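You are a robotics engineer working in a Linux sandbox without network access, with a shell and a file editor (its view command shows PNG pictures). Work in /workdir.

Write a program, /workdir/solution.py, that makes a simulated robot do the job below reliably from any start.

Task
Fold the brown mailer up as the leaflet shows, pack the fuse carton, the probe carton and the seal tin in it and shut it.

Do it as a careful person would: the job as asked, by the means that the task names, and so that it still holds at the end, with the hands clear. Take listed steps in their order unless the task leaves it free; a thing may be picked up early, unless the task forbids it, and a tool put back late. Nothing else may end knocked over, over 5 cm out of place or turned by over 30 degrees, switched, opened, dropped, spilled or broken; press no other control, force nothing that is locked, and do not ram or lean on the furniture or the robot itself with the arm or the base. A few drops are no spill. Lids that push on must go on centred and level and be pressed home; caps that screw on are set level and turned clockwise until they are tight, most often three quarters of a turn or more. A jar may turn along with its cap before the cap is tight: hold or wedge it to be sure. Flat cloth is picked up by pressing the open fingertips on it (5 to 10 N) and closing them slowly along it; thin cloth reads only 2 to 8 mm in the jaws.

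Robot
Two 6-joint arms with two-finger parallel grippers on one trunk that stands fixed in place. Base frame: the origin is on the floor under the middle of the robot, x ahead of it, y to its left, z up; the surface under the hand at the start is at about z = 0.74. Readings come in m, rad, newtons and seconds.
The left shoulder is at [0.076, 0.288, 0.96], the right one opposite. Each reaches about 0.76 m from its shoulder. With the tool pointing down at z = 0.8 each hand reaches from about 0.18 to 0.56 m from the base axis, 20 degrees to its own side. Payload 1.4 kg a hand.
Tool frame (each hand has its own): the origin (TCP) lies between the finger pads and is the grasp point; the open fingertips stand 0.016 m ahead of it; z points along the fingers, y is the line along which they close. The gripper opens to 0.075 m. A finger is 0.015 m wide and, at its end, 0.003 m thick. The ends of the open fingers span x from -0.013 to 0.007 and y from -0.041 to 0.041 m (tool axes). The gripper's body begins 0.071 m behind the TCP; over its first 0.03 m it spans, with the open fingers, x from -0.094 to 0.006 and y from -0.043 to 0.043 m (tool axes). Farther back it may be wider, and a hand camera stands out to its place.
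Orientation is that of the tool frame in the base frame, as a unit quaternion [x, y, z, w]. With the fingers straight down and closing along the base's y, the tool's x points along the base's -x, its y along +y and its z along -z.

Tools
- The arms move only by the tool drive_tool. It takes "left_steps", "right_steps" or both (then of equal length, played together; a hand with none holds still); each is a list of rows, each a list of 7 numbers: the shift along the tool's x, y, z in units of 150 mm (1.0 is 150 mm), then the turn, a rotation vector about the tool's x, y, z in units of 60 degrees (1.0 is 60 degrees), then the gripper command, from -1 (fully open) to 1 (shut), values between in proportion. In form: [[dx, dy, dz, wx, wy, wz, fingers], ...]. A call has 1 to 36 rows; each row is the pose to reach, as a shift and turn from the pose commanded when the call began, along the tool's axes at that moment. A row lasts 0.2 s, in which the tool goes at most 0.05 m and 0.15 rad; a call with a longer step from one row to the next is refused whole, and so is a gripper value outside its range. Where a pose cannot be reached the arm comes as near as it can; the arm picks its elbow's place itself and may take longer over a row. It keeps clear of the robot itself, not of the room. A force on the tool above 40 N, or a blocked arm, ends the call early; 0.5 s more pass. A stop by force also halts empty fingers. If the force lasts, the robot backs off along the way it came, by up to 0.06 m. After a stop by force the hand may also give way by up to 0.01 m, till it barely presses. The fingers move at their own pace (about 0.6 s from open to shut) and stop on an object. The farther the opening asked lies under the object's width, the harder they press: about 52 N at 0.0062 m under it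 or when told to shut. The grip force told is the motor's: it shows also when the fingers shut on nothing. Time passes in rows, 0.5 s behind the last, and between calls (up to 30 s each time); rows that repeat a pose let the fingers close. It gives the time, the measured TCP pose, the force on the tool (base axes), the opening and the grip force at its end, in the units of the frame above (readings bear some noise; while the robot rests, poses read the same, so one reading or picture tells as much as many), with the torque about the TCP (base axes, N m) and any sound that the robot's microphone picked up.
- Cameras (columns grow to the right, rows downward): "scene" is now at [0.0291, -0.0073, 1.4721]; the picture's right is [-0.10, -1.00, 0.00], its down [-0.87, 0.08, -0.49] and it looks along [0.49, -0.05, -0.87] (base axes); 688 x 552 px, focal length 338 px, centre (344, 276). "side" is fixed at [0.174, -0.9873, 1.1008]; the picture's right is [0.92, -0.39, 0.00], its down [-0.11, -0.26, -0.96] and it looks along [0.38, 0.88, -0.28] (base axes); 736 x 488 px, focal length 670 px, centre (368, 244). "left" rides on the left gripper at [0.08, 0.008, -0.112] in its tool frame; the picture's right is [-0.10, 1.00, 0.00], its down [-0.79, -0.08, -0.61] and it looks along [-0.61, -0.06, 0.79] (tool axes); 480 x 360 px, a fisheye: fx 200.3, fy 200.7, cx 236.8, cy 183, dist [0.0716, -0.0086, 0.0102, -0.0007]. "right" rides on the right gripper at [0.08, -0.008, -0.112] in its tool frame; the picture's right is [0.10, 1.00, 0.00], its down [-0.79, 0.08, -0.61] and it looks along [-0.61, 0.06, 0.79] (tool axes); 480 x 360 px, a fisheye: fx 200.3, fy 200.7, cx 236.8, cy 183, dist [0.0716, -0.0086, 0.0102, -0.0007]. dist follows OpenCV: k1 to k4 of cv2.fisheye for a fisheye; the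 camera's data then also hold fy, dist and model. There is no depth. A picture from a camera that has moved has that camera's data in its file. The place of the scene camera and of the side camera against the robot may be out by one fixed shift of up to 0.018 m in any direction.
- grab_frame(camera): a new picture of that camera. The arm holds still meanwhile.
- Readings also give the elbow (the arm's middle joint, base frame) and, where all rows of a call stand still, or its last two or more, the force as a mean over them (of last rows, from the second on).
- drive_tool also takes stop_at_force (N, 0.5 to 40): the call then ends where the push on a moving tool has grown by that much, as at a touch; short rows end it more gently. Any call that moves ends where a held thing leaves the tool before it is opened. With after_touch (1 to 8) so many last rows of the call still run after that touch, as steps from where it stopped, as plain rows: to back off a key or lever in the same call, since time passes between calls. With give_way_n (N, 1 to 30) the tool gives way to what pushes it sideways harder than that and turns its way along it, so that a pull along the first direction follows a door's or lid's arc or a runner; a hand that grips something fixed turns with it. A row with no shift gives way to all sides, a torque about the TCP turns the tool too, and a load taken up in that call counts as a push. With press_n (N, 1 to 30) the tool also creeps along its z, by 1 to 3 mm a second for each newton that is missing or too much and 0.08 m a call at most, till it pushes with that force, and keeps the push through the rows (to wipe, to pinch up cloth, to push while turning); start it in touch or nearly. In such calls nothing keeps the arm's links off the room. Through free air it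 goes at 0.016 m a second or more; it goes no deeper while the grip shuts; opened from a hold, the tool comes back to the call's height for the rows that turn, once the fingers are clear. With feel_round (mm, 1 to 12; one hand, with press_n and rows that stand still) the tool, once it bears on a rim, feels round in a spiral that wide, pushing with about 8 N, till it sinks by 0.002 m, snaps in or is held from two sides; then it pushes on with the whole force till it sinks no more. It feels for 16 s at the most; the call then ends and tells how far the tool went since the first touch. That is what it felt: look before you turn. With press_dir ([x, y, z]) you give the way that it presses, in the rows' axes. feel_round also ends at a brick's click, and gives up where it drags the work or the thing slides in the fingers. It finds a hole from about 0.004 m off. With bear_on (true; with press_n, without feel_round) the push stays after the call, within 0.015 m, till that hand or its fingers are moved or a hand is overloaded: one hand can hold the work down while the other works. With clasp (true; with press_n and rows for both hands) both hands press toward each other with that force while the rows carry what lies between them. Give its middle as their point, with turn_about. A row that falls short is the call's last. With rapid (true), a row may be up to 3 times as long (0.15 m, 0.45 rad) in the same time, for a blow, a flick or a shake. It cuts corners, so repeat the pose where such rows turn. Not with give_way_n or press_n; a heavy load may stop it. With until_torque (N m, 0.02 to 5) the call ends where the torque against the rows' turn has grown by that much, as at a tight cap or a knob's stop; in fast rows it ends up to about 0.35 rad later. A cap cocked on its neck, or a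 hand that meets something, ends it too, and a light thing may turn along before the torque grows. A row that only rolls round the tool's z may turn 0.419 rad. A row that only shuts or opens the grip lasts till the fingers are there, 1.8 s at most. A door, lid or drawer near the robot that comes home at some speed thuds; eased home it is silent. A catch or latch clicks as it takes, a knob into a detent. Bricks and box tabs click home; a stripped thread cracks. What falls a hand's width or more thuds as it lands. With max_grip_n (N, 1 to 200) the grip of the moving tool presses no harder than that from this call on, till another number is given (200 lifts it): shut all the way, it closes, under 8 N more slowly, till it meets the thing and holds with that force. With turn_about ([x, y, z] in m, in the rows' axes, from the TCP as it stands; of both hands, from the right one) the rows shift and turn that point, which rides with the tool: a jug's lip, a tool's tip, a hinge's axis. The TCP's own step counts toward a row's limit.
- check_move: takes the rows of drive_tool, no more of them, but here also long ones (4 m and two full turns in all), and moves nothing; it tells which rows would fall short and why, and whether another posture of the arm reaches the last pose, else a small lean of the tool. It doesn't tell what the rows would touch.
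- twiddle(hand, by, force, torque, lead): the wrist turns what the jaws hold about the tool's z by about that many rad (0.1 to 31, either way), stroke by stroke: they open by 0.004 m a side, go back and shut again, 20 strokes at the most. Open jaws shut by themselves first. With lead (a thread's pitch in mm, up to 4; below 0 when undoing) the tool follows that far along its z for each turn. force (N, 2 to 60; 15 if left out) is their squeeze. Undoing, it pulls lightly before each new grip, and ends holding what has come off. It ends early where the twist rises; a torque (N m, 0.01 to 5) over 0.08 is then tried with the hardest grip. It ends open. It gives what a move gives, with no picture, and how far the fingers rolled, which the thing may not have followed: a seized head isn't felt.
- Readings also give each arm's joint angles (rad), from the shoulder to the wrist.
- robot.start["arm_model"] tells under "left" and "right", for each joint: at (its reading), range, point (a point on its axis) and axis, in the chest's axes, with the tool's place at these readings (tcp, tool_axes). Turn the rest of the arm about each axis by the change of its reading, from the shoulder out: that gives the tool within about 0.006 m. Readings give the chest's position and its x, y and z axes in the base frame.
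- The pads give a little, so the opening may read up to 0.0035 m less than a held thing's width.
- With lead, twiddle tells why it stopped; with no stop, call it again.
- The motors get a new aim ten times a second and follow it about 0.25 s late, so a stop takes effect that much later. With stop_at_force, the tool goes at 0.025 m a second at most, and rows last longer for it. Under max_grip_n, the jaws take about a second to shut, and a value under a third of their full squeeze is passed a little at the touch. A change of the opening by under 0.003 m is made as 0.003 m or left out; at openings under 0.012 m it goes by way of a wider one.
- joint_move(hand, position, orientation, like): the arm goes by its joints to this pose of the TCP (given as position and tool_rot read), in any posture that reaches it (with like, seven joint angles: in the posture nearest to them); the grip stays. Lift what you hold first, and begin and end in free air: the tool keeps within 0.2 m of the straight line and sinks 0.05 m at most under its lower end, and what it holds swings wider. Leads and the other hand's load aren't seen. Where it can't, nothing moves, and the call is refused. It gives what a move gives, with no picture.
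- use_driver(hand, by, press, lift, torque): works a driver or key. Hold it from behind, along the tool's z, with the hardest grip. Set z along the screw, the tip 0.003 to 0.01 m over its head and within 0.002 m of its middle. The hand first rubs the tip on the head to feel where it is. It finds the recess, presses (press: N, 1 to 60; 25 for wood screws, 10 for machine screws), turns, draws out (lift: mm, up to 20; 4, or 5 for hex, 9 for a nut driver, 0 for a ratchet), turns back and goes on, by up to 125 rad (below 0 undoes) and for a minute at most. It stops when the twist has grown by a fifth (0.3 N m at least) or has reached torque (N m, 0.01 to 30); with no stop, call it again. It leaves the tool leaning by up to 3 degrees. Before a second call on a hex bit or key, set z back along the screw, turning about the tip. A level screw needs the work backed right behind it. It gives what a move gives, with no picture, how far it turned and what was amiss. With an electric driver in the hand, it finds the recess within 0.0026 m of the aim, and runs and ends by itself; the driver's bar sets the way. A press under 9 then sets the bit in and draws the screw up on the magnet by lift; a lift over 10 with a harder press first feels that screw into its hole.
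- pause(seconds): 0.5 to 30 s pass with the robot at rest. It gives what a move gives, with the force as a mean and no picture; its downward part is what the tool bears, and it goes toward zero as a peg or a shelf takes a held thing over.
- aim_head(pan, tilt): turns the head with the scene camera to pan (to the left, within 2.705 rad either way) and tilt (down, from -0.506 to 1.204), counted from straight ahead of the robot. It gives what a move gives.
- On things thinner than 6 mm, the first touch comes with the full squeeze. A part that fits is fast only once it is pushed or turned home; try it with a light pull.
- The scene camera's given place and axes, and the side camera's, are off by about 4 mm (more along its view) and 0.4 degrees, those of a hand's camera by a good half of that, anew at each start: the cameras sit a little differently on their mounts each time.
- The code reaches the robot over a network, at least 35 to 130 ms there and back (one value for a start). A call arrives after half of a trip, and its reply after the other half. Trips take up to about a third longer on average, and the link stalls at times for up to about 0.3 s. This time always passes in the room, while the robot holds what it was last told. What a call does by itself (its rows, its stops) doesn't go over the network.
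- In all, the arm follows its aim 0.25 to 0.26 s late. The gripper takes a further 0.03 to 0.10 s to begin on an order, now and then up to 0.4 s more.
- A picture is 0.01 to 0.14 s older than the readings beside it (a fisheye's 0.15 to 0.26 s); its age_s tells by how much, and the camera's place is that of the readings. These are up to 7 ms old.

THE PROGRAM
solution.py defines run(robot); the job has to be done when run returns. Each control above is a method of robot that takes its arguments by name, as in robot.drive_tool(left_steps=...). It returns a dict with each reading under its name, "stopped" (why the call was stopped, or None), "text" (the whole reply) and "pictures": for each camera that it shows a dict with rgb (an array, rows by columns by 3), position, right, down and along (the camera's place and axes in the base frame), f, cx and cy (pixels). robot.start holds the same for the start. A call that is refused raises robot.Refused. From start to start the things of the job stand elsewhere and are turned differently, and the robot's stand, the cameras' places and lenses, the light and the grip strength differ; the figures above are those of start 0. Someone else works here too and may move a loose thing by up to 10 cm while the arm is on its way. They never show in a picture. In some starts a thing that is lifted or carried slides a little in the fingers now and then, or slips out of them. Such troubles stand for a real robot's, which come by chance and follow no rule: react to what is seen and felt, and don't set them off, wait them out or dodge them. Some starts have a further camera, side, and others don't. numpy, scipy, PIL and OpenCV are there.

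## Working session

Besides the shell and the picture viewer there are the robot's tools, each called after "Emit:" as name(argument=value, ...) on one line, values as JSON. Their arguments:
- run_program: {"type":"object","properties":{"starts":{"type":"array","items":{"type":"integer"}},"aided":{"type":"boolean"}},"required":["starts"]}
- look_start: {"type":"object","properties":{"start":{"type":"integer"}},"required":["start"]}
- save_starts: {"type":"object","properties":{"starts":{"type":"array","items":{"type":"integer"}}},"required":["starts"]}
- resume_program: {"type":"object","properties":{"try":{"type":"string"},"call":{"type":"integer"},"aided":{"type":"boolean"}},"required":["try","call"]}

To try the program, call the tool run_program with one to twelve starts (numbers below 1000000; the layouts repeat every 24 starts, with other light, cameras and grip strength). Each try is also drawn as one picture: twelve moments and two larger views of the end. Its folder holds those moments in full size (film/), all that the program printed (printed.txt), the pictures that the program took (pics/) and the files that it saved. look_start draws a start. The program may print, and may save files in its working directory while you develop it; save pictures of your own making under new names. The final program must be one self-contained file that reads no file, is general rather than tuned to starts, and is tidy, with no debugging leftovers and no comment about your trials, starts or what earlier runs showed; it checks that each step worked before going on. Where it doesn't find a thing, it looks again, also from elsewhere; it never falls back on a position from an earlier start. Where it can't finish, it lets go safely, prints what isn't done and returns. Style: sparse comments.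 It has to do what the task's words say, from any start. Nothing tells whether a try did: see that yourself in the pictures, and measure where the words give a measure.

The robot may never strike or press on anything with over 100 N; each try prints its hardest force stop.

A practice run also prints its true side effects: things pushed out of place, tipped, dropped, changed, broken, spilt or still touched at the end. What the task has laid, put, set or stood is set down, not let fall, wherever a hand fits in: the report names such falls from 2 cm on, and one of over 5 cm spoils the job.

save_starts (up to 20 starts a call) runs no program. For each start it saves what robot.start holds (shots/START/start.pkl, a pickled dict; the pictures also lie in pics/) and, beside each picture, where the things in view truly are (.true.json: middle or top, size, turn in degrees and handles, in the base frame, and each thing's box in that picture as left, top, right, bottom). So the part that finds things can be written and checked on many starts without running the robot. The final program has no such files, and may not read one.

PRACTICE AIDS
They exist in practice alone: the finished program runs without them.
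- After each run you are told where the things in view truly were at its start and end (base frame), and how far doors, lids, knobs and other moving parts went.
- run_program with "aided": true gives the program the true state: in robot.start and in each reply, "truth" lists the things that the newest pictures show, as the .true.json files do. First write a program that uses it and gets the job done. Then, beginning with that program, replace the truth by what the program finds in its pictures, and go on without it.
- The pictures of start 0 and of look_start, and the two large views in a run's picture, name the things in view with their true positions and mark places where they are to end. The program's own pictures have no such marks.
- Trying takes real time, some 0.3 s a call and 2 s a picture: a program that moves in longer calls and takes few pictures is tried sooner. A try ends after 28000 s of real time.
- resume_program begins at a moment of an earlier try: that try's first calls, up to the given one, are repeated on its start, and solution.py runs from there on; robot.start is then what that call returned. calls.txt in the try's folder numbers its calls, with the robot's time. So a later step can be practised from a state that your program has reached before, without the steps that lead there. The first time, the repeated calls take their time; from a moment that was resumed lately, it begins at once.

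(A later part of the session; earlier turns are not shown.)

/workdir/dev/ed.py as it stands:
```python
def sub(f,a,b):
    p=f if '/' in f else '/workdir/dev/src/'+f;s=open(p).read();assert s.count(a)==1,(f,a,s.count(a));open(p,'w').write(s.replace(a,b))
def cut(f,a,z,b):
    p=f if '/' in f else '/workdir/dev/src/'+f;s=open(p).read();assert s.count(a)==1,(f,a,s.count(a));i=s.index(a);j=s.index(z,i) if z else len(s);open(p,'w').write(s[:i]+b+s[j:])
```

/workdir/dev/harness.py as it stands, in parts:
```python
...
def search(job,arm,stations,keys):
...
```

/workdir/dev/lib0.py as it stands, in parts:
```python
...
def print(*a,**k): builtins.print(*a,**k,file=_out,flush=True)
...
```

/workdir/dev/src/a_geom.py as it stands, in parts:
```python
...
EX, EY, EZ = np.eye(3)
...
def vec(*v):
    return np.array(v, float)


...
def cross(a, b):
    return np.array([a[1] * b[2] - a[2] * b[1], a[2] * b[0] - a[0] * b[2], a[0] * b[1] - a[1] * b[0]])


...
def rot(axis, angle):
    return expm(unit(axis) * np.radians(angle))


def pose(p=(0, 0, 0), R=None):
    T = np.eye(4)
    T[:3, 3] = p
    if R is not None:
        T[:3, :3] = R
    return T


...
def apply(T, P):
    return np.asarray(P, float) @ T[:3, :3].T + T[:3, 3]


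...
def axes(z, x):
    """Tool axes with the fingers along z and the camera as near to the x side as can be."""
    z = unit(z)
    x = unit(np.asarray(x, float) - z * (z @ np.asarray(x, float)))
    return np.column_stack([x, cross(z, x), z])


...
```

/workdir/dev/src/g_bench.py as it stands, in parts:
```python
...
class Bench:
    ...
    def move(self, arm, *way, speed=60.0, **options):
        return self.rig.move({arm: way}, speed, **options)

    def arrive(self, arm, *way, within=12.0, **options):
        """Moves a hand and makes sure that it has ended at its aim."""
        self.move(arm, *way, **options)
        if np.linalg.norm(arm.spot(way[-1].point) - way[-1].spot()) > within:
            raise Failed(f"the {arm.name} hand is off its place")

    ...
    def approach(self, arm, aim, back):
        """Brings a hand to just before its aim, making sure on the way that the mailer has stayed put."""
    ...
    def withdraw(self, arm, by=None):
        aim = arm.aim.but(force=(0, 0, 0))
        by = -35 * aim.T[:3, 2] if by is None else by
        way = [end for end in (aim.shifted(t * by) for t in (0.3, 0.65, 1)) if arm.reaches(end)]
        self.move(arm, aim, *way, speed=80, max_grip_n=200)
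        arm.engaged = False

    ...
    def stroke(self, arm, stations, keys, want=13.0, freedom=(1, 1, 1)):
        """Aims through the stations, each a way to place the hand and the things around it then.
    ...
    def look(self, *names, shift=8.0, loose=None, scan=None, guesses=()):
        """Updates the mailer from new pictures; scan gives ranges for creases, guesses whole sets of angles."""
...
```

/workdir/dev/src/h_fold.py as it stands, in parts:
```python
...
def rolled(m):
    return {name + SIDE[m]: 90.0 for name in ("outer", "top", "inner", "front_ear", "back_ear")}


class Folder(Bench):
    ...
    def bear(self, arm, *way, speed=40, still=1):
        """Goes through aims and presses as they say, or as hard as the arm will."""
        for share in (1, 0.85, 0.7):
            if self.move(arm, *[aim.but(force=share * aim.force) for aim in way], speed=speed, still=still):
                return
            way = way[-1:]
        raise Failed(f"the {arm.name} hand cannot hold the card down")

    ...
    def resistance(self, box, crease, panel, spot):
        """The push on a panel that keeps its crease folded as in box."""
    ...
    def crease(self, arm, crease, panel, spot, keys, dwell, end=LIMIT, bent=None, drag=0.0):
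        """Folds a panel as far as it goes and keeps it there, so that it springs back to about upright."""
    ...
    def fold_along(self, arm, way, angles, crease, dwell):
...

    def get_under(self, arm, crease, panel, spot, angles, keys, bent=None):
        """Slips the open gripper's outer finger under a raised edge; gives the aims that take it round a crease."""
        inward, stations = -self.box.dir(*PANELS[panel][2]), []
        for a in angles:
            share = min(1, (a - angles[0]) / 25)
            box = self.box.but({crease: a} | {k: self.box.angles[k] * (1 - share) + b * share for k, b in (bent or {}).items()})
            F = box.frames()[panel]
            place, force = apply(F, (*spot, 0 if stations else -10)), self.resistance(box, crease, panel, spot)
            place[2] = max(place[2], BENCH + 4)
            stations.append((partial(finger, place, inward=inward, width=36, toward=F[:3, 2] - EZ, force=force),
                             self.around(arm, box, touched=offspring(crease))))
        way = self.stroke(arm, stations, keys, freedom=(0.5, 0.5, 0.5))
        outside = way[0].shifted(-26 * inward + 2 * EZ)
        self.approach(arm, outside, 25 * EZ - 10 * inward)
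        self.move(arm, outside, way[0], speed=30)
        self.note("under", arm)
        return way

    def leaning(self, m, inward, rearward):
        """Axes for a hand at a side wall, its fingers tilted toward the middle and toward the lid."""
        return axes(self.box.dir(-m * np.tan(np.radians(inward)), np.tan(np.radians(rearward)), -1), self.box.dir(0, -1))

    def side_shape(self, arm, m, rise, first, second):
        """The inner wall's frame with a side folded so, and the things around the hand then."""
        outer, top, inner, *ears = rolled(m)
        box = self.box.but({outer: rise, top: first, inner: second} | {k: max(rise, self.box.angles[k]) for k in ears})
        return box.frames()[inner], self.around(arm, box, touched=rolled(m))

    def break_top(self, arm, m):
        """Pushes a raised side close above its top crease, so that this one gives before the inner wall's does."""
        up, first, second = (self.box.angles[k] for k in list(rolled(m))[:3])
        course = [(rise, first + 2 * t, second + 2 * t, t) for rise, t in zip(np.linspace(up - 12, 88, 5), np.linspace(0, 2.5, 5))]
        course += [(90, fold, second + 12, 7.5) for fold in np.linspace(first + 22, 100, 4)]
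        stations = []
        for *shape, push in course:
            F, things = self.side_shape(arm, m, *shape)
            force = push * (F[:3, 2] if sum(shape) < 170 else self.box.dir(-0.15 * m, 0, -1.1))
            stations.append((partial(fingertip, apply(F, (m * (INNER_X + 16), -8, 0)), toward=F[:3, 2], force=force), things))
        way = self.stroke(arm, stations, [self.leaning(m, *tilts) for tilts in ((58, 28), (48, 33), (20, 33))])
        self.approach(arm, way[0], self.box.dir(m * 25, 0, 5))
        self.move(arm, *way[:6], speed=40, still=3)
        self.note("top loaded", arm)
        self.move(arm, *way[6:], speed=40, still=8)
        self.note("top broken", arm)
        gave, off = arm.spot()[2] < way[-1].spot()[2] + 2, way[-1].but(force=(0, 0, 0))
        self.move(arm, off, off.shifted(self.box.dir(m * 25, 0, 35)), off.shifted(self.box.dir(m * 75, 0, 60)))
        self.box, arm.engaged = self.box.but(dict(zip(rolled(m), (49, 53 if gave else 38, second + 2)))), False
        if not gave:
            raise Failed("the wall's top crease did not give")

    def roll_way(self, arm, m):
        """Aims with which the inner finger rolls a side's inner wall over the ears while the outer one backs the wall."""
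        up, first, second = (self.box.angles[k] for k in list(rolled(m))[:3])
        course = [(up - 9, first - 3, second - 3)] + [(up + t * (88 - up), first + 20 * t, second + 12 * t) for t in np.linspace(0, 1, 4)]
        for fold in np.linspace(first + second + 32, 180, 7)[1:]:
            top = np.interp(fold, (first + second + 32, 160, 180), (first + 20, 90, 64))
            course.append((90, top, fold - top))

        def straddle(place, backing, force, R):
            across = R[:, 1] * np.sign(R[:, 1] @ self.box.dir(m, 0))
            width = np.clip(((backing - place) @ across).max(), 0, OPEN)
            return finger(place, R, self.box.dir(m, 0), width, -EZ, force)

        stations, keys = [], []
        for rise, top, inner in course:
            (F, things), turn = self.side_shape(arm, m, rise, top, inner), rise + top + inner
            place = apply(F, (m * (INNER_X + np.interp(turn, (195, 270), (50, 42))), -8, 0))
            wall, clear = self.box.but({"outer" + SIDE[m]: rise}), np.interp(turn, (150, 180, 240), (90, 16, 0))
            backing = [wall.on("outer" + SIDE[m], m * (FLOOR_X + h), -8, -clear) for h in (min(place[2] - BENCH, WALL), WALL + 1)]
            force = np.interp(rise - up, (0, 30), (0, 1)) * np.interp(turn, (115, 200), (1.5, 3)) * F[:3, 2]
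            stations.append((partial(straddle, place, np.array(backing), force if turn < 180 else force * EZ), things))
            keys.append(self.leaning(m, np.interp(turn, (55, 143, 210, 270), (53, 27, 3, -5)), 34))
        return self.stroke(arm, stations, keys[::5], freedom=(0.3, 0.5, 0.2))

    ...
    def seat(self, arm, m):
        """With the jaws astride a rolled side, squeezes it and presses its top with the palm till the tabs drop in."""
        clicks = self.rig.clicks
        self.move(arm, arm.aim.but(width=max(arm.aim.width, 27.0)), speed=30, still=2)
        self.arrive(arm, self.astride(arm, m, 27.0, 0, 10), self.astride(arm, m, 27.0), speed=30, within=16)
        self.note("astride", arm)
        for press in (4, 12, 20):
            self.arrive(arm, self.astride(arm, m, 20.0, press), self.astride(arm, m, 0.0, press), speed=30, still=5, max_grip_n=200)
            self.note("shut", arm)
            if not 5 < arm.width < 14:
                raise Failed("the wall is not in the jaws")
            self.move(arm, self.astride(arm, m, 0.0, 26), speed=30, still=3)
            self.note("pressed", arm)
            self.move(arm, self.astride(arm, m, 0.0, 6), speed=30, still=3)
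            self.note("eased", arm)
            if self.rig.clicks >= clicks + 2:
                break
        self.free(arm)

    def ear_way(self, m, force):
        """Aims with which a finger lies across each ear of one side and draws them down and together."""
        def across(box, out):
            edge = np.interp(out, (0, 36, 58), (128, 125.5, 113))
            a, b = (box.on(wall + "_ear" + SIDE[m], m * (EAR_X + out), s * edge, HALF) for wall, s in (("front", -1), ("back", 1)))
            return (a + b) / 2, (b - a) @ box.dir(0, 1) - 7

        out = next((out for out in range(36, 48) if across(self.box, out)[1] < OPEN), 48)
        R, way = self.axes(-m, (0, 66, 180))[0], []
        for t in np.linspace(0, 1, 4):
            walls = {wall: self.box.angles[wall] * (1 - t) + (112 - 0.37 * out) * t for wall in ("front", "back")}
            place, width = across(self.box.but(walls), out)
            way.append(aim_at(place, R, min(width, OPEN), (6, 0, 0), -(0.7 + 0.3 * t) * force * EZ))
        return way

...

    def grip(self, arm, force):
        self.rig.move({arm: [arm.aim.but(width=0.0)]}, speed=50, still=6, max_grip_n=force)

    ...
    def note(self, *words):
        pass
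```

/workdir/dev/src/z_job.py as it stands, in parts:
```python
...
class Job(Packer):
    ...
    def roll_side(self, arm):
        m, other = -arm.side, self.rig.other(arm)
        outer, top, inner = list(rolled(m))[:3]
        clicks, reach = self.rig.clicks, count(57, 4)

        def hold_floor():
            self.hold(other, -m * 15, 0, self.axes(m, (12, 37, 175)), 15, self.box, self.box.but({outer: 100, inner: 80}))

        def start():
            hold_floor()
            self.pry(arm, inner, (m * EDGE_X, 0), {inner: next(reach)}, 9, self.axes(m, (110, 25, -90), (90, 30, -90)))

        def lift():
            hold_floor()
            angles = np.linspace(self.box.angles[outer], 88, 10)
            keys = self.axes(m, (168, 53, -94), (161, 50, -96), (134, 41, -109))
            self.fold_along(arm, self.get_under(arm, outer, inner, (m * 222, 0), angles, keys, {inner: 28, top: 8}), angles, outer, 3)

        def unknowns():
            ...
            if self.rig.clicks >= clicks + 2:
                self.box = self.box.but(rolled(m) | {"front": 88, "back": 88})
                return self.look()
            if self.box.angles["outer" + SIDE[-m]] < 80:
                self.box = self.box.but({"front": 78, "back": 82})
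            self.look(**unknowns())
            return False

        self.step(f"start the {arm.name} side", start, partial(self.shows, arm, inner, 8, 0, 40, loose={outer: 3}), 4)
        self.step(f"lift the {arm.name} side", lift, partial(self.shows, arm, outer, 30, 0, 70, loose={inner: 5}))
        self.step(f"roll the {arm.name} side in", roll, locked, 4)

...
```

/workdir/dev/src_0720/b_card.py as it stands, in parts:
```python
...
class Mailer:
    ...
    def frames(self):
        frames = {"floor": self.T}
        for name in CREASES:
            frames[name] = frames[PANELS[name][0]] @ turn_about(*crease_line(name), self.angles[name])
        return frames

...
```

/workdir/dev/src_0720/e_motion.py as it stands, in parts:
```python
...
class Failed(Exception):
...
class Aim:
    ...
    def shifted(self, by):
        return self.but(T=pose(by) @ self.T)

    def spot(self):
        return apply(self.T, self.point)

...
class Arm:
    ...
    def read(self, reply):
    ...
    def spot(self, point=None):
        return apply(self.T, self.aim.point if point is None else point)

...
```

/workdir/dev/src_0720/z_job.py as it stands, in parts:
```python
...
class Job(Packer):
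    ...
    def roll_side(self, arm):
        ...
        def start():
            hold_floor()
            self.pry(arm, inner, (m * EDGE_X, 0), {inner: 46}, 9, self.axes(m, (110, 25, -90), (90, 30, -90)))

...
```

```bash
cd /workdir; cat > dev/pry.py <<'E'
import re,sys,glob
for f in sorted(sum([glob.glob(f'/workdir/runs/{r}_start*/out.txt') for r in sys.argv[1:]],[])):
    L=open(f).read().split('\n');out=[]
    for i,l in enumerate(L):
        m=re.match(r'\[\d+\] (pry up|under|top loaded) (.) at \[\s*(-?[\d.]+)\s+(-?[\d.]+)\s+(-?[\d.]+)',l)
        if m and (abs(float(m[3]))>150 or m[1]=='top loaded'):
            s='+' if float(m[3])>0 else '-';t=L[i+1]
            g=lambda k:(re.search(' '+k+re.escape(s)+r'=(-?\d+)',t) or [0,'0'])[1]
            out.append({'pry up':f' {m[2]}','under':' set','top loaded':' TL'}[m[1]]+f"{g('outer') if m[1]=='pry up' else ''}:{g('top')}/{g('inner')}"+(f'@{float(m[5]):.0f}' if m[1]!='under' else ''))
    if out: print(f.split('/')[-2],''.join(out)[:170])
E
python3 dev/pry.py 048 049 052 055
```

```text
048_start0  r3:20/17@48 r1:26/18@42 set:8/4 TL:43/13@81 TL:50/66@74
048_start10  r4:17/16@48 r3:21/17@46 r0:25/18@40 set:8/4 TL:39/12@80 l4:18/16@50 l2:24/18@45 set:7/4 TL:17/6@78
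048_start23  r2:21/17@48 r1:24/18@40 set:7/5 TL:34/14@80 l2:22/18@50 l0:27/19@44 set:8/5 TL:40/13@82
048_start7  r3:19/16@48 r2:23/18@43 set:7/4 TL:33/12@81 l3:21/17@49 l2:26/18@42 set:8/5 TL:36/12@81
049_start0  r2:21/18@48 r0:24/19@40 set:7/5 TL:32/13@82 l4:19/16@51 l2:23/18@44 set:7/4 TL:38/13@84
049_start17  r5:16/15@49 r3:21/15@50 r2:26/16@44 set:8/3 TL:34/10@82 l4:20/16@50 l1:27/17@43 set:8/4 TL:32/12@83
049_start23  r3:20/17@47 r1:24/18@41 set:7/4 TL:31/12@80 l2:21/18@49 l0:25/19@42 set:8/5 TL:30/12@83
052_start11  r3:18/16@46 r3:22/17@44 r1:26/18@43 set:9/5 TL:34/14@83 l4:18/16@48 l1:25/18@44 set:8/4 TL:38/14@81
052_start16  r4:16/15@46 r3:20/16@48 r1:26/17@42 r1:28/17@42 set:10/4 TL:35/11@79
052_start18  r5:15/15@48 r4:17/15@48 r3:20/15@48 r3:23/14@44
052_start2  r3:18/16@47 r2:24/18@44 set:7/4 TL:15/6@76 l6:15/14@49 l4:18/15@50 l1:27/17@47 set:9/3 TL:47/9@81
052_start20  r2:19/16@48 r1:26/18@43 set:8/4 TL:29/12@82
052_start23  r3:20/17@48 r1:26/18@42 set:8/4 TL:32/13@80
052_start4  r2:21/18@50 r1:26/20@45 set:8/5 TL:19/7@78 l4:18/15@50 l2:25/19@46 set:8/5 TL:43/14@82
052_start7  r3:20/16@49 r0:30/18@45 set:10/4 TL:40/12@81
052_start8  r5:15/15@46 r2:22/16@48 r0:28/17@41 set:9/3 TL:41/11@81 l4:18/15@50 l0:26/18@45 set:8/4 TL:39/10@82
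052_start9  r4:15/15@46 r4:18/15@48 r2:22/16@44 r2:25/17@41 set:8/4 TL:30/11@80
055_start11  r0:1/9@54 set:3/10 TL:41/24@79 TL:68/25@72 TL:66/42@68
055_start12  r0:0/12@54 set:1/12 TL:1/14@69
055_start15  r0:16/39@55 set:0/14 TL:31/30@79 TL:66/28@71
055_start16  r0:0/12@53 set:1/13 TL:4/14@76 TL:5/16@76
055_start18  r0:0/11@53 set:2/12 TL:28/27@81 TL:63/51@66
055_start19  r0:15/36@54 set:2/13 TL:6/14@78 TL:8/15@78
055_start20  r0:0/10@53 set:1/11 TL:13/16@78 TL:6/14@77 TL:36/26@82 TL:68/26@73
055_start23  r0:0/11@52 set:2/12 TL:7/14@73 TL:9/14@73 TL:28/26@80 TL:67/28@70
055_start4  r0:0/11@55 set:0/11 TL:2/0@68
055_start7  r0:-2/12@53 set:0/12 TL:6/15@77 TL:45/25@77 TL:75/24@73
055_start9  r0:0/11@53 set:2/12 TL:28/28@82 TL:65/29@71
```

```bash
cd /workdir; for s in 16 19 11; do echo "--- $s"; tail -n 22 runs/055_start$s/out.txt | cut -c1-175 | grep -v "^  File\|^    raise\|^$" | sed -E 's/felt \[[^]]*\]//' | tail -n 14; done
```

```text
--- 16
[389] fit  m=0.92 s=0.96 n=364 [449.8   8.6 740. ] -88.0 | true [451, 16, 741] -87.0 front=93~0(92) back=78~0(78)
[392] fit  m=0.96 s=0.94 n=415 [450.2   8.1 740. ] -88.3 | true [451, 15, 741] -87.0 front=82~0(83) back=77~0(77)
[395] fit  m=0.95 s=0.95 n=375 [450.3   7.9 740. ] -88.2 | true [451, 15, 741] -87.0 
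[398] ears held l at [-103.9    5.5   65.1] off [0.  6.1 5.6] push [  1.   -0.8 -21.3]  w 27.6
[399] ears held box [451, 15, 741] -87.0 0 back_ear-=79 front_ear-=83 back=92 front=84 tuck=18 back_ear+=88
[401] fit  m=0.87 s=0.92 n=297 [450.    8.4 740. ] -88.2 | true [451, 15, 741] -87.0 front=87~1(84) back=92~0(92)
   stroke right room 13 bend 33 [(162, 59, -90), (150, 52, -90), (119, 37, -90)]
[404] top loaded r at [ 95.6 -10.7  75.6] off [15.8 -2.7 -7.1] push [-6.9  0.7 -7.4]  w 0.0
[405] top loaded box [451, 15, 741] -87.0 0 top+=5 inner+=16 back_ear-=80 front_ear-=84 outer+=90 front_ear+=90 back_ear+=90 wing+=-7
[406] top broken r at [100.1 -10.4  74.1] off [24.5 -2.4  6.5] push [ -8.4   5.9 -18.8]  w 0.0
[407] top broken box [451, 15, 741] -87.0 0 top+=5 inner+=15 back_ear-=80 front_ear-=84 outer+=90 front_ear+=90 back_ear+=90 wing+=-7
Trying to roll the right side in: the wall's top crease did not give.
[412] -- roll the right side in
== FAILED the right side Failed('the mailer does not look as it should')
--- 19
[406] fit  m=0.97 s=1.00 n=348 [453.7   8.5 740. ] -85.9 | true [450, 7, 741] -86.0 front=92~0(92) back=80~0(79)
[409] fit  m=1.00 s=1.00 n=399 [453.7   8.6 740. ] -86.2 | true [451, 7, 741] -87.0 front=81~0(82) back=79~0(79)
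[412] fit  m=1.00 s=1.00 n=367 [453.6   8.6 740. ] -86.3 | true [451, 7, 741] -87.0 
[415] ears held l at [-103.3    4.9   63. ] off [0.2 5.5 3.5] push [ -0.2  -1.2 -19.1]  w 27.3
[416] ears held box [451, 7, 741] -87.0 0 back_ear-=79 front_ear-=81 back=92 front=82 tuck=19 back_ear+=88
[418] fit  m=0.94 s=1.00 n=291 [453.7   8.5 740. ] -86.3 | true [451, 7, 741] -87.0 front=81~1(82) back=93~0(92)
   stroke right room 13 bend 27 [(162, 59, -90), (150, 52, -90), (119, 37, -90)]
[421] top loaded r at [94.4 -7.9 78. ] off [13.7  0.1 -5.7] push [-6.8  0.1 -5.4]  w 0.0
[422] top loaded box [451, 7, 741] -87.0 0 top+=8 inner+=15 back_ear-=81 front_ear-=82 outer+=90 front_ear+=91 back_ear+=91 wing+=-7
[423] top broken r at [99.  -7.3 77.1] off [23.3  0.7  8.1] push [ -8.    6.5 -18.3]  w 0.0
[424] top broken box [451, 7, 741] -87.0 0 top+=8 inner+=15 back_ear-=81 front_ear-=83 outer+=90 front_ear+=91 back_ear+=92 wing+=-7
Trying to roll the right side in: the wall's top crease did not give.
[429] -- roll the right side in
== FAILED the right side Failed('the mailer does not look as it should')
--- 11
[451] fit  m=0.95 s=0.99 n=339 [460.4   5.8 739.9] -86.5 | true [453, 13, 741] -86.0 front=92~0(92) back=78~0(78)
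[454] fit  m=0.99 s=0.98 n=387 [460.    6.2 739.9] -86.7 | true [453, 13, 741] -86.0 front=82~0(82) back=77~0(78)
[457] fit  m=0.97 s=0.98 n=355 [459.9   6.  739.9] -86.7 | true [453, 13, 741] -86.0 
[460] ears held l at [-102.4   -8.1   65.4] off [ 0.7 -7.4  5.9] push [  2.7   2.1 -22.4]  w 27.7
[461] ears held box [454, 12, 741] -87.0 0 front_ear-=75 back_ear-=75 front=92 back=80 lid=-1 front_ear+=88 tuck=20
[463] fit  m=0.95 s=0.99 n=317 [461.7   5.1 739.9] -87.0 | true [454, 12, 741] -87.0 front=92~0(92) back=80~0(80)
[466] top loaded r at [77.4 -9.1 68.2] off [ 1.  -1.1 -4.7] push [ 0.4 -1.7 -6. ]  w 0.0
[467] top loaded box [454, 12, 741] -87.0 0 top+=66 inner+=42 front_ear-=77 outer+=89 front_ear+=90 back_ear-=75 back_ear+=93 front=91
[468] top broken r at [ 68.9 -11.6  57.1] off [-10.5  -3.6  -0.9] push [ 1.3 -0.5 -6.4]  w 0.0
[469] top broken box [454, 12, 741] -87.0 0 inner+=66 top+=62 front_ear-=77 front_ear+=90 outer+=90 back_ear-=75 back_ear+=93 front=91
[473] fit  m=0.97 s=0.99 n=363 [460.2   5.4 739.9] -87.3 | true [454, 12, 741] -87.0 front=90~1(92) back=79~0(79) outer+=88~1(nan) inner+=105~8(nan)
Trying to roll the right side in: the right hand is off its place.
[481] -- roll the right side in
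== FAILED the right side Failed('the mailer does not look as it should')
```

```bash
cd /workdir; ls runs/055_start16 runs/055_start16/film | head -60 | tr '\n' ' '; tail -n 14 runs/055_start16/calls.txt | cut -c1-160; cat > /tmp/a.py <<'E'
import pickle,sys
exec(open('/workdir/dev/env.py').read())
E
ls runs/055_start16/pics | tail -n 12 | tr '\n' ' '; cat dev/mm.py
```

```text
runs/055_start16: calls.txt cp_1.pkl cp_2.pkl cp_3.pkl cp_4.pkl cp_5.pkl cp_6.pkl cp_7.pkl cp_8.pkl cp_9.pkl film film.png fit_109_scene.jpg fit_112_left.jpg fit_112_scene.jpg fit_124_scene.jpg fit_143_right.jpg fit_143_scene.jpg fit_158_left.jpg fit_158_scene.jpg fit_171_left.jpg fit_171_scene.jpg fit_177_left.jpg fit_177_scene.jpg fit_192_right.jpg fit_192_scene.jpg fit_205_right.jpg fit_205_scene.jpg fit_211_left.jpg fit_211_scene.jpg fit_223_right.jpg fit_223_scene.jpg fit_229_left.jpg fit_229_scene.jpg fit_242_right.jpg fit_242_scene.jpg fit_245_right.jpg fit_245_scene.jpg fit_252_scene.jpg fit_255_left.jpg fit_255_scene.jpg fit_269_right.jpg fit_269_scene.jpg fit_275_left.jpg fit_275_scene.jpg fit_287_right.jpg fit_287_scene.jpg fit_297_right.jpg fit_297_scene.jpg fit_303_right.jpg fit_303_scene.jpg fit_315_left.jpg fit_315_scene.jpg fit_325_left.jpg fit_325_scene.jpg fit_331_left.jpg fit_331_scene.jpg fit_346_right.jpg fit_346_scene.jpg 402 769.5 s drive_tool
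403 770.8 s drive_tool
404 775.0 s drive_tool
405 775.0 s grab_frame
406 777.8 s drive_tool
407 777.9 s grab_frame
408 781.0 s drive_tool
409 783.8 s drive_tool
410 785.7 s drive_tool
411 790.4 s drive_tool
412 796.4 s drive_tool
413 796.5 s grab_frame
414 796.8 s grab_frame
415 797.2 s grab_frame
428_left.json 428_left.png 432_right.json 432_right.png 434_right.json 434_right.png 440_scene.json 440_scene.png 441_scene.json 441_scene.png 442_side.json 442_side.png # mm.py cols width RUN/NAME[:crop] ...  (RUN like 048_start23, NAME a prefix in pics/ or the run folder)
import sys,glob,cv2,numpy as np,os
cols,w=int(sys.argv[1]),int(sys.argv[2]);ims=[];out='/workdir/pics/m.png'
if os.path.exists(out): os.remove(out)
for a in sys.argv[3:]:
    a,_,c=a.partition(':');r,n=a.split('/',1)
    fs=sorted(glob.glob(f'/workdir/runs/{r}/pics/{n}*.png'))or sorted(glob.glob(f'/workdir/runs/{r}/{n}*.[pj][np]g'))
    if not fs: print('missing',a)
    for f in fs:
        im=cv2.imread(f)
        if c: x0,y0,x1,y1=map(int,c.split(','));im=im[y0:y1,x0:x1]
        im=cv2.resize((255*(im/255)**.8).astype('u1'),(w,int(w*im.shape[0]/im.shape[1])),interpolation=cv2.INTER_CUBIC if im.shape[1]<w else cv2.INTER_AREA)
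        cv2.putText(im,f.split('start')[-1].replace('/pics','')[:-4],(3,14),0,.5,(0,0,255),1);ims.append(im)
h=max(i.shape[0] for i in ims);W=np.zeros((h*-(-len(ims)//cols),cols*w,3),'u1')
for i,im in enumerate(ims): W[i//cols*h:i//cols*h+im.shape[0],i%cols*w:i%cols*w+w]=im
cv2.imwrite(out,W);print(len(ims),W.shape)
```

```bash
cd /workdir; python3 dev/mm.py 2 560 055_start16/432_right 055_start16/434_right 055_start16/440_scene 055_start16/442_side
```

```text
4 (898, 1120, 3)
```

View /workdir/pics/m.png

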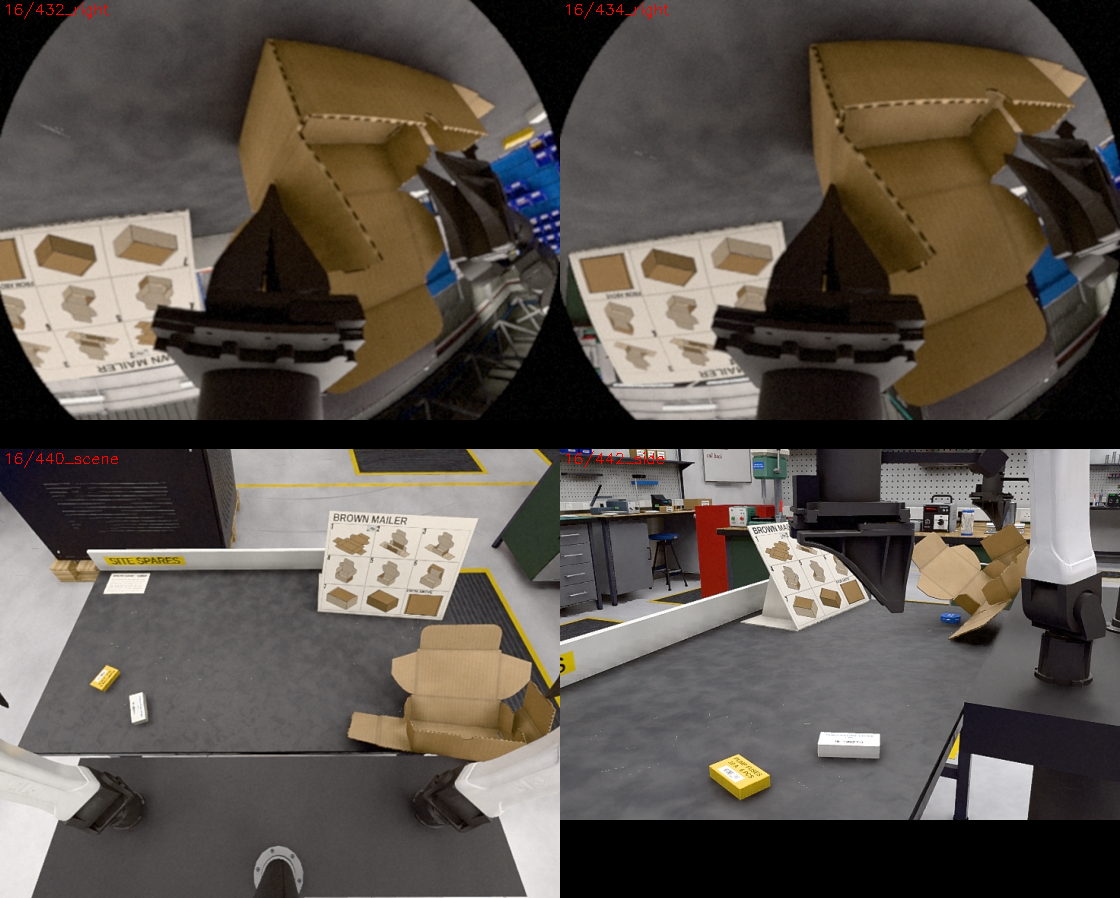

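```bash
cd /workdir; cp -r dev/src dev/src_0800; cat dev/ed.py; cat > /tmp/e1.py <<'E'
exec(open('/workdir/dev/ed.py').read())
sub('h_fold.py','''    def get_under(self, arm, crease, panel, spot, angles, keys, bent=None):
        """Slips the open gripper's outer finger under a raised edge; gives the aims that take it round a crease."""
        inward, stations = -self.box.dir(*PANELS[panel][2]), []
        for a in angles:
            share = min(1, (a - angles[0]) / 25)
            box = self.box.but({crease: a} | {k: self.box.angles[k] * (1 - share) + b * share for k, b in (bent or {}).items()})
            F = box.frames()[panel]
            place, force = apply(F, (*spot, 0 if stations else -10)), self.resistance(box, crease, panel, spot)
''','''    def get_under(self, arm, crease, panel, spot, angles, keys, bent=None):
        """Slips the open gripper's outer finger under a raised edge; gives the aims that take it round a crease.

        Other creases bend on the way, to one angle or to one for each aim."""
        inward, stations, bent = -self.box.dir(*PANELS[panel][2]), [], bent or {}
        shares = np.minimum(1, (angles - angles[0]) / 25)
        shapes = {crease: angles} | {k: self.box.angles[k] * (1 - shares) + b * shares for k, b in bent.items()}
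        for shape in zip(*shapes.values()):
            box = self.box.but(dict(zip(shapes, shape)))
            F = box.frames()[panel]
            force = max((self.resistance(box, k, panel, spot) for k in shapes), key=np.linalg.norm)
            place = apply(F, (*spot, 0 if stations else -10))
''')
cut('h_fold.py','    def break_top(self','    def roll_way(','''    def break_top(self, arm, m):
        """Pushes a raised side close above its top crease, so that this one gives rather than the inner wall's."""
        up, first, second = (self.box.angles[k] for k in list(rolled(m))[:3])
        course = [(rise, first + 2 * t, second + 2 * t, t) for rise, t in zip(np.linspace(up - 12, 88, 5), np.linspace(0, 2.5, 5))]
        course += [(90, fold, second + 10, 7.5) for fold in np.linspace(first + 22, 100, 4)]
        stations = []
        for *shape, push in course:
            F, things = self.side_shape(arm, m, *shape)
            force = push * (F[:3, 2] if sum(shape) < 170 else self.box.dir(-0.15 * m, 0, -1.1))
            stations.append((partial(fingertip, apply(F, (m * (INNER_X + 16), -8, 0)), toward=F[:3, 2], force=force), things))
        way = self.stroke(arm, stations, [self.leaning(m, *tilts) for tilts in ((48, 30), (36, 33), (20, 33))])
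        self.approach(arm, way[0], self.box.dir(m * 25, 0, 5))
        self.move(arm, *way[:5], speed=40, still=2)
        self.note("top up", arm)
        self.move(arm, way[5], speed=40, still=3)
        self.note("top loaded", arm)
        if (arm.spot() - way[5].spot()) @ self.box.dir(m, 0) < 10:
            self.move(arm, *way[6:], speed=40, still=8)
            self.note("top broken", arm)
            first = 53 if arm.spot()[2] < way[-1].spot()[2] + 2 else 38
        off = arm.aim.but(force=(0, 0, 0))
        self.move(arm, off, off.shifted(self.box.dir(m * 25, 0, 35)), off.shifted(self.box.dir(m * 75, 0, 60)))
        self.box, arm.engaged = self.box.but(dict(zip(rolled(m), (49, first, second + 8 * (first > 45))))), False
        if first < 45:
            raise Failed("the wall's top crease did not give")

''')
cut('h_fold.py','    def ear_way(self','    def grip(self','''    def ear_way(self, m):
        """Aims with which one finger and then the other lies across an ear of one side and draws its wall upright."""
        def edge(wall, angle, out):
            y = np.interp(out, (0, 36, 58), (128, 125.5, 113)) * (1 if wall == "back" else -1)
            return self.box.but({wall: angle}).on(wall + "_ear" + SIDE[m], m * (EAR_X + out), y, HALF)

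        def lying(a, b, weights):
            span = (b - a) @ along
            R = rot(cross(along, EZ), np.degrees(np.arctan2(b[2] - a[2], span))) @ level
            half = min(span, OPEN + 4) / 2 * np.sign(R[:, 1] @ along)
            share = weights[1] / sum(weights)
            T = pose(a - R @ vec(6, -half, 0), R)
            return Aim(T, 2 * abs(half) - 4, -sum(weights) * EZ, (6, half * (2 * share - 1), 0))

        first, second = sorted(("front", "back"), key=self.box.angles.get)
        along, level = self.box.dir(0, 1 if first == "front" else -1), self.axes(-m, (0, 66, 180))[0]
        low, held = self.box.angles[second], edge(first, 93, 29)
        out = next((out for out in range(24, 40) if (edge(second, low, out) - held) @ along < OPEN + 4), 40)
        way = []
        for angle in np.linspace(self.box.angles[first], 94, 3):
            a = edge(first, angle, 29)
            way.append(lying(a, (a + along * (OPEN + 4)) * (1, 1, 0) + (edge(second, low, 36)[2] + 7) * EZ, (8, 0)))
        return way + [lying(held, edge(second, angle, out), (9, 9)) for angle in np.linspace(low, 96, 3)]

    def hold_ears(self, arm, m):
        """Rights the front and back walls by their ears on one side, and keeps them so."""
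        for _ in range(3):
            way = self.ear_way(m)
            self.approach(arm, way[0], 30 * EZ)
            self.arrive(arm, way[0].but(force=-4 * EZ), speed=20)
            self.note("on ear", arm)
            self.bear(arm, *way[:3], speed=15, still=2)
            self.note("one ear", arm)
            self.bear(arm, way[3], speed=15, still=2)
            self.note("on ears", arm)
            self.bear(arm, *way[4:], speed=8, still=3)
            self.note("ears held", arm)
            self.box = self.box.but({"front": 88, "back": 88})
            angles = self.look("scene", arm.name, loose={"front": 5, "back": 5}).angles
            if min(angles["front"], angles["back"]) > 87:
                return
            self.withdraw(arm, 35 * EZ)
            self.box = self.box.but({wall: min(angles[wall], 81) for wall in ("front", "back")})
            self.look("scene", arm.name, loose={"front": 5, "back": 5})
        raise Failed("the front and back walls do not stay upright")

''')
sub('z_job.py','clicks, reach = self.rig.clicks, count(57, 4)','clicks = self.rig.clicks')
sub('z_job.py','{inner: next(reach)}','{inner: 46}')
sub('z_job.py','''            angles = np.linspace(self.box.angles[outer], 88, 10)
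            keys = self.axes(m, (168, 53, -94), (161, 50, -96), (134, 41, -109))
            self.fold_along(arm, self.get_under(arm, outer, inner, (m * 222, 0), angles, keys, {inner: 28, top: 8}), angles, outer, 3)
''','''            angles, bends = np.r_[np.linspace(self.box.angles[outer], 88, 10), 90, 90, 90], np.r_[[20] * 10, 33, 46, 60]
            keys = self.axes(m, (168, 53, -94), (161, 50, -96), (134, 41, -109), (134, 41, -109))
            self.fold_along(arm, self.get_under(arm, outer, inner, (m * 222, 0), angles, keys, {inner: 11, top: bends}), angles, outer, 3)
            self.box = self.box.but({top: 28, inner: 5})

        def lifted():
            return self.look("scene", arm.name, scan={outer: (0, 70), top: (0, 42)}).angles[outer] >= 30
''')
sub('z_job.py','loose={outer: 3}), 4)','loose={outer: 3}), 7)')
sub('z_job.py','lift, partial(self.shows, arm, outer, 30, 0, 70, loose={inner: 5}))','lift, lifted)')
E
python3 /tmp/e1.py; grep -n "count" dev/src/*.py | head; grep checkpoint runs/055_start{11,4,18,20,12}/out.txt | grep " 9 call"; cat dev/mk.sh; cat solution.py; grep -n "def rot" -A4 dev/src/a_geom.py
```

```text
def sub(f,a,b):
    p=f if '/' in f else '/workdir/dev/src/'+f;s=open(p).read();assert s.count(a)==1,(f,a,s.count(a));open(p,'w').write(s.replace(a,b))
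def cut(f,a,z,b):
    p=f if '/' in f else '/workdir/dev/src/'+f;s=open(p).read();assert s.count(a)==1,(f,a,s.count(a));i=s.index(a);j=s.index(z,i) if z else len(s);open(p,'w').write(s[:i]+b+s[j:])
dev/src/a_geom.py:4:from itertools import count, permutations, product
dev/src/c_body.py:18:def edge_points(piece, count):
dev/src/c_body.py:20:    return np.vstack([piece] + [piece[i] + t * (piece[j] - piece[i]) for t in np.linspace(0, 1, count + 2)[1:-1]])
dev/src/c_body.py:77:    def balls(self, hand_count=3):
dev/src/c_body.py:78:        hand = np.vstack([edge_points(piece, hand_count) for piece in hand_pieces(self.width)])
dev/src/c_body.py:127:    """The mailer as balls; panels that the hand may touch count as farther off than they are."""
dev/src/d_vision.py:93:    return sum(np.count_nonzero(((draw_mailer(pic, frames) > 0) != pic.card) & (pic.hidden == 0)) for pic in pics)
dev/src/e_find.py:24:        """The pose at which outlines cover most of their maps; each layer's mean counts toward the score."""
dev/src/e_find.py:89:    for step, count in ((vec(10, 10, 3), vec(22, 30, 11)), (vec(2.5, 2.5, 1), vec(6, 6, 4))):
dev/src/e_find.py:90:        xs, ys, yaws = (middle + s * np.arange(-n, n + 1) for middle, s, n in zip(best[1], step, count))
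runs/055_start11/out.txt:== checkpoint 9 call 342 t=665
runs/055_start4/out.txt:== checkpoint 9 call 358 t=722
runs/055_start18/out.txt:== checkpoint 9 call 308 t=630
runs/055_start20/out.txt:== checkpoint 9 call 312 t=626
runs/055_start12/out.txt:== checkpoint 9 call 331 t=676
#!/bin/bash
# mock several starts, two at a time
cd /workdir/dev; printf '%s\n' "$@" | xargs -P2 -I{} sh -c 'OMP_NUM_THREADS=1 DOG=400 timeout 420 python3 mock.py {} 2>&1 | grep -v "^stand\|stroke.*room [0-9]" | tail -6 | sed "s/^/{}: /" > /tmp/mk_{}.txt'; for s in "$@"; do cat /tmp/mk_$s.txt; done
exec(open('/workdir/dev/harness.py').read())
def run(robot): drive(robot)
57:def rot(axis, angle):
58-    return expm(unit(axis) * np.radians(angle))
59-
60-
61-def pose(p=(0, 0, 0), R=None):
```

```bash
cd /workdir; sed -i 's/from itertools import count, permutations/from itertools import permutations/' dev/src/a_geom.py; dev/mk.sh 23 7; sed -n '/DONE 8/,/DONE 10/p' /tmp/mock23/out.txt | grep -v " box \[\|fit " | cut -c1-150 | head -40
```

```text
23: NEAR STAND right -7 ['crease', 'approach', 'travel', 'travel']
23: NEAR STAND right 5 ['crease', 'approach', 'arrive', 'move']
23:  cpu 100.09651780128479
7: NEAR STAND right 4 ['crease', 'approach', 'travel', 'travel']
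7:  cpu 111.72060179710388
== DONE 8 the left ears real 46
   stroke left room 0 bend 0 [(12, 37, 175)]
[302] pry in r at [236.2  -0.    0.5] off [-0. -0. -0.] push [-0.  -0.5  1.2] felt [0. 0. 0.] w 45.0
[303] pry up r at [216.5  -0.   49. ] off [ 0. -0. -0.] push [-0.   1.2 -2.7] felt [0. 0. 0.] w 45.0
[306] -- start the right side
   stroke right room 2 bend 23 [(168, 53, -94), (161, 50, -96), (134, 41, -109), (134, 41, -109)]
[311] under r at [223.3   0.    4. ] off [-0. -0. -0.] push [ 0.3 -0.3 -0.1] felt [0. 0. 0.] w 36.0
[312] creased r at [46.9 -0.  90.2] off [-0. -0. -0.] push [ 0.5 -0.1  0.1] felt [0. 0. 0.] w 36.0
[315] -- lift the right side
[324] on ear l at [-100.6   48.4   70.6] off [ 0. -0.  0.] push [-0.2 -0.2 -0.3] felt [0. 0. 0.] w 75.0
[325] one ear l at [-100.7   29.7   63.8] off [ 0. -0.  0.] push [-0.6  0.5  0.3] felt [0. 0. 0.] w 75.0
[326] on ears l at [-100.7   -8.4   66.7] off [ 0. -0. -0.] push [-1.  -0.3  0.8] felt [0. 0. 0.] w 74.5
[327] ears held l at [-100.7   -0.1   64. ] off [ 0. -0. -0.] push [-1.1 -0.5  0.9] felt [0. 0. 0.] w 57.8
[332] top up r at [87.3 -8.  87.9] off [-0. -0. -0.] push [ 0.3 -0.5  0.3] felt [0. 0. 0.] w 0.0
[333] top loaded r at [78.9 -8.  81.4] off [-0. -0. -0.] push [ 0.2 -0.2  0.8] felt [0. 0. 0.] w 0.0
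[334] top broken r at [76.6 -8.  62.9] off [-0. -0. -0.] push [ 0.1 -0.4  1.2] felt [0. 0. 0.] w 0.0
[341] half r at [44.5 -8.  67.8] off [ 0. -0. -0.] push [ 0.4 -0.5  1.4] felt [0. 0. 0.] w 70.2
[342] more r at [69.7 -8.  30.5] off [ 0. -0. -0.] push [-0.4  0.2 -0.2] felt [0. 0. 0.] w 30.6
[343] rolled r at [90.8 -8.  30.5] off [ 0. -0. -0.] push [-0.4  0.4 -0.8] felt [0. 0. 0.] w 12.6
[345] astride r at [ 91.5 -22.   72. ] off [ 0. -0. -0.] push [ 0.1 -1.1  2.1] felt [0. 0. 0.] w 27.0
[346] shut r at [ 95.5 -22.   72. ] off [ 0. -0. -0.] push [-0.1 -0.6  0.6] felt [0. 0. 0.] w 8.4
[347] pressed r at [ 95.5 -22.   72. ] off [ 0. -0. -0.] push [-0.1 -0.6  0.6] felt [0. 0. 0.] w 8.4
[348] eased r at [ 95.5 -22.   72. ] off [ 0. -0. -0.] push [-0.1 -0.6  0.6] felt [0. 0. 0.] w 8.4
[349] shut r at [ 95.5 -22.   72. ] off [ 0. -0. -0.] push [-0.1 -0.6  0.6] felt [0. 0. 0.] w 8.4
[350] pressed r at [ 95.5 -22.   72. ] off [ 0. -0. -0.] push [-0.1 -0.6  0.6] felt [0. 0. 0.] w 8.4
[351] eased r at [ 95.5 -22.   72. ] off [ 0. -0. -0.] push [-0.1 -0.6  0.6] felt [0. 0. 0.] w 8.4
[352] shut r at [ 95.5 -22.   72. ] off [ 0. -0. -0.] push [-0.1 -0.6  0.6] felt [0. 0. 0.] w 8.4
[353] pressed r at [ 95.5 -22.   72. ] off [ 0. -0. -0.] push [-0.1 -0.6  0.6] felt [0. 0. 0.] w 8.4
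[354] eased r at [ 95.5 -22.   72. ] off [ 0. -0. -0.] push [-0.1 -0.6  0.6] felt [0. 0. 0.] w 8.4
[356] -- roll the right side in
== checkpoint 10 call 361 t=749
== DONE 9 the right side real 58
   stroke right room 0 bend 1 [(168, 37, 5)]
[372] pry in l at [-236.2   -0.     0.5] off [ 0. -0. -0.] push [-0.3 -0.5  1.4] felt [0. 0. 0.] w 45.0
[373] pry up l at [-216.5   -0.    49. ] off [-0. -0. -0.] push [-0.2  1.3 -3. ] felt [0. 0. 0.] w 45.0
[376] -- start the left side
   stroke left room 12 bend 51 [(12, 53, -86), (19, 50, -84), (46, 41, -71), (46, 41, -71)]
[381] under l at [-223.3    0.     4. ] off [ 0. -0. -0.] push [-1.  -0.6  0.2] felt [0. 0. 0.] w 36.0
[382] creased l at [-46.9   0.   90.2] off [-0.  0. -0.] push [-0.4 -0.5  0.2] felt [0. 0. 0.] w 36.0
[385] -- lift the left side
```

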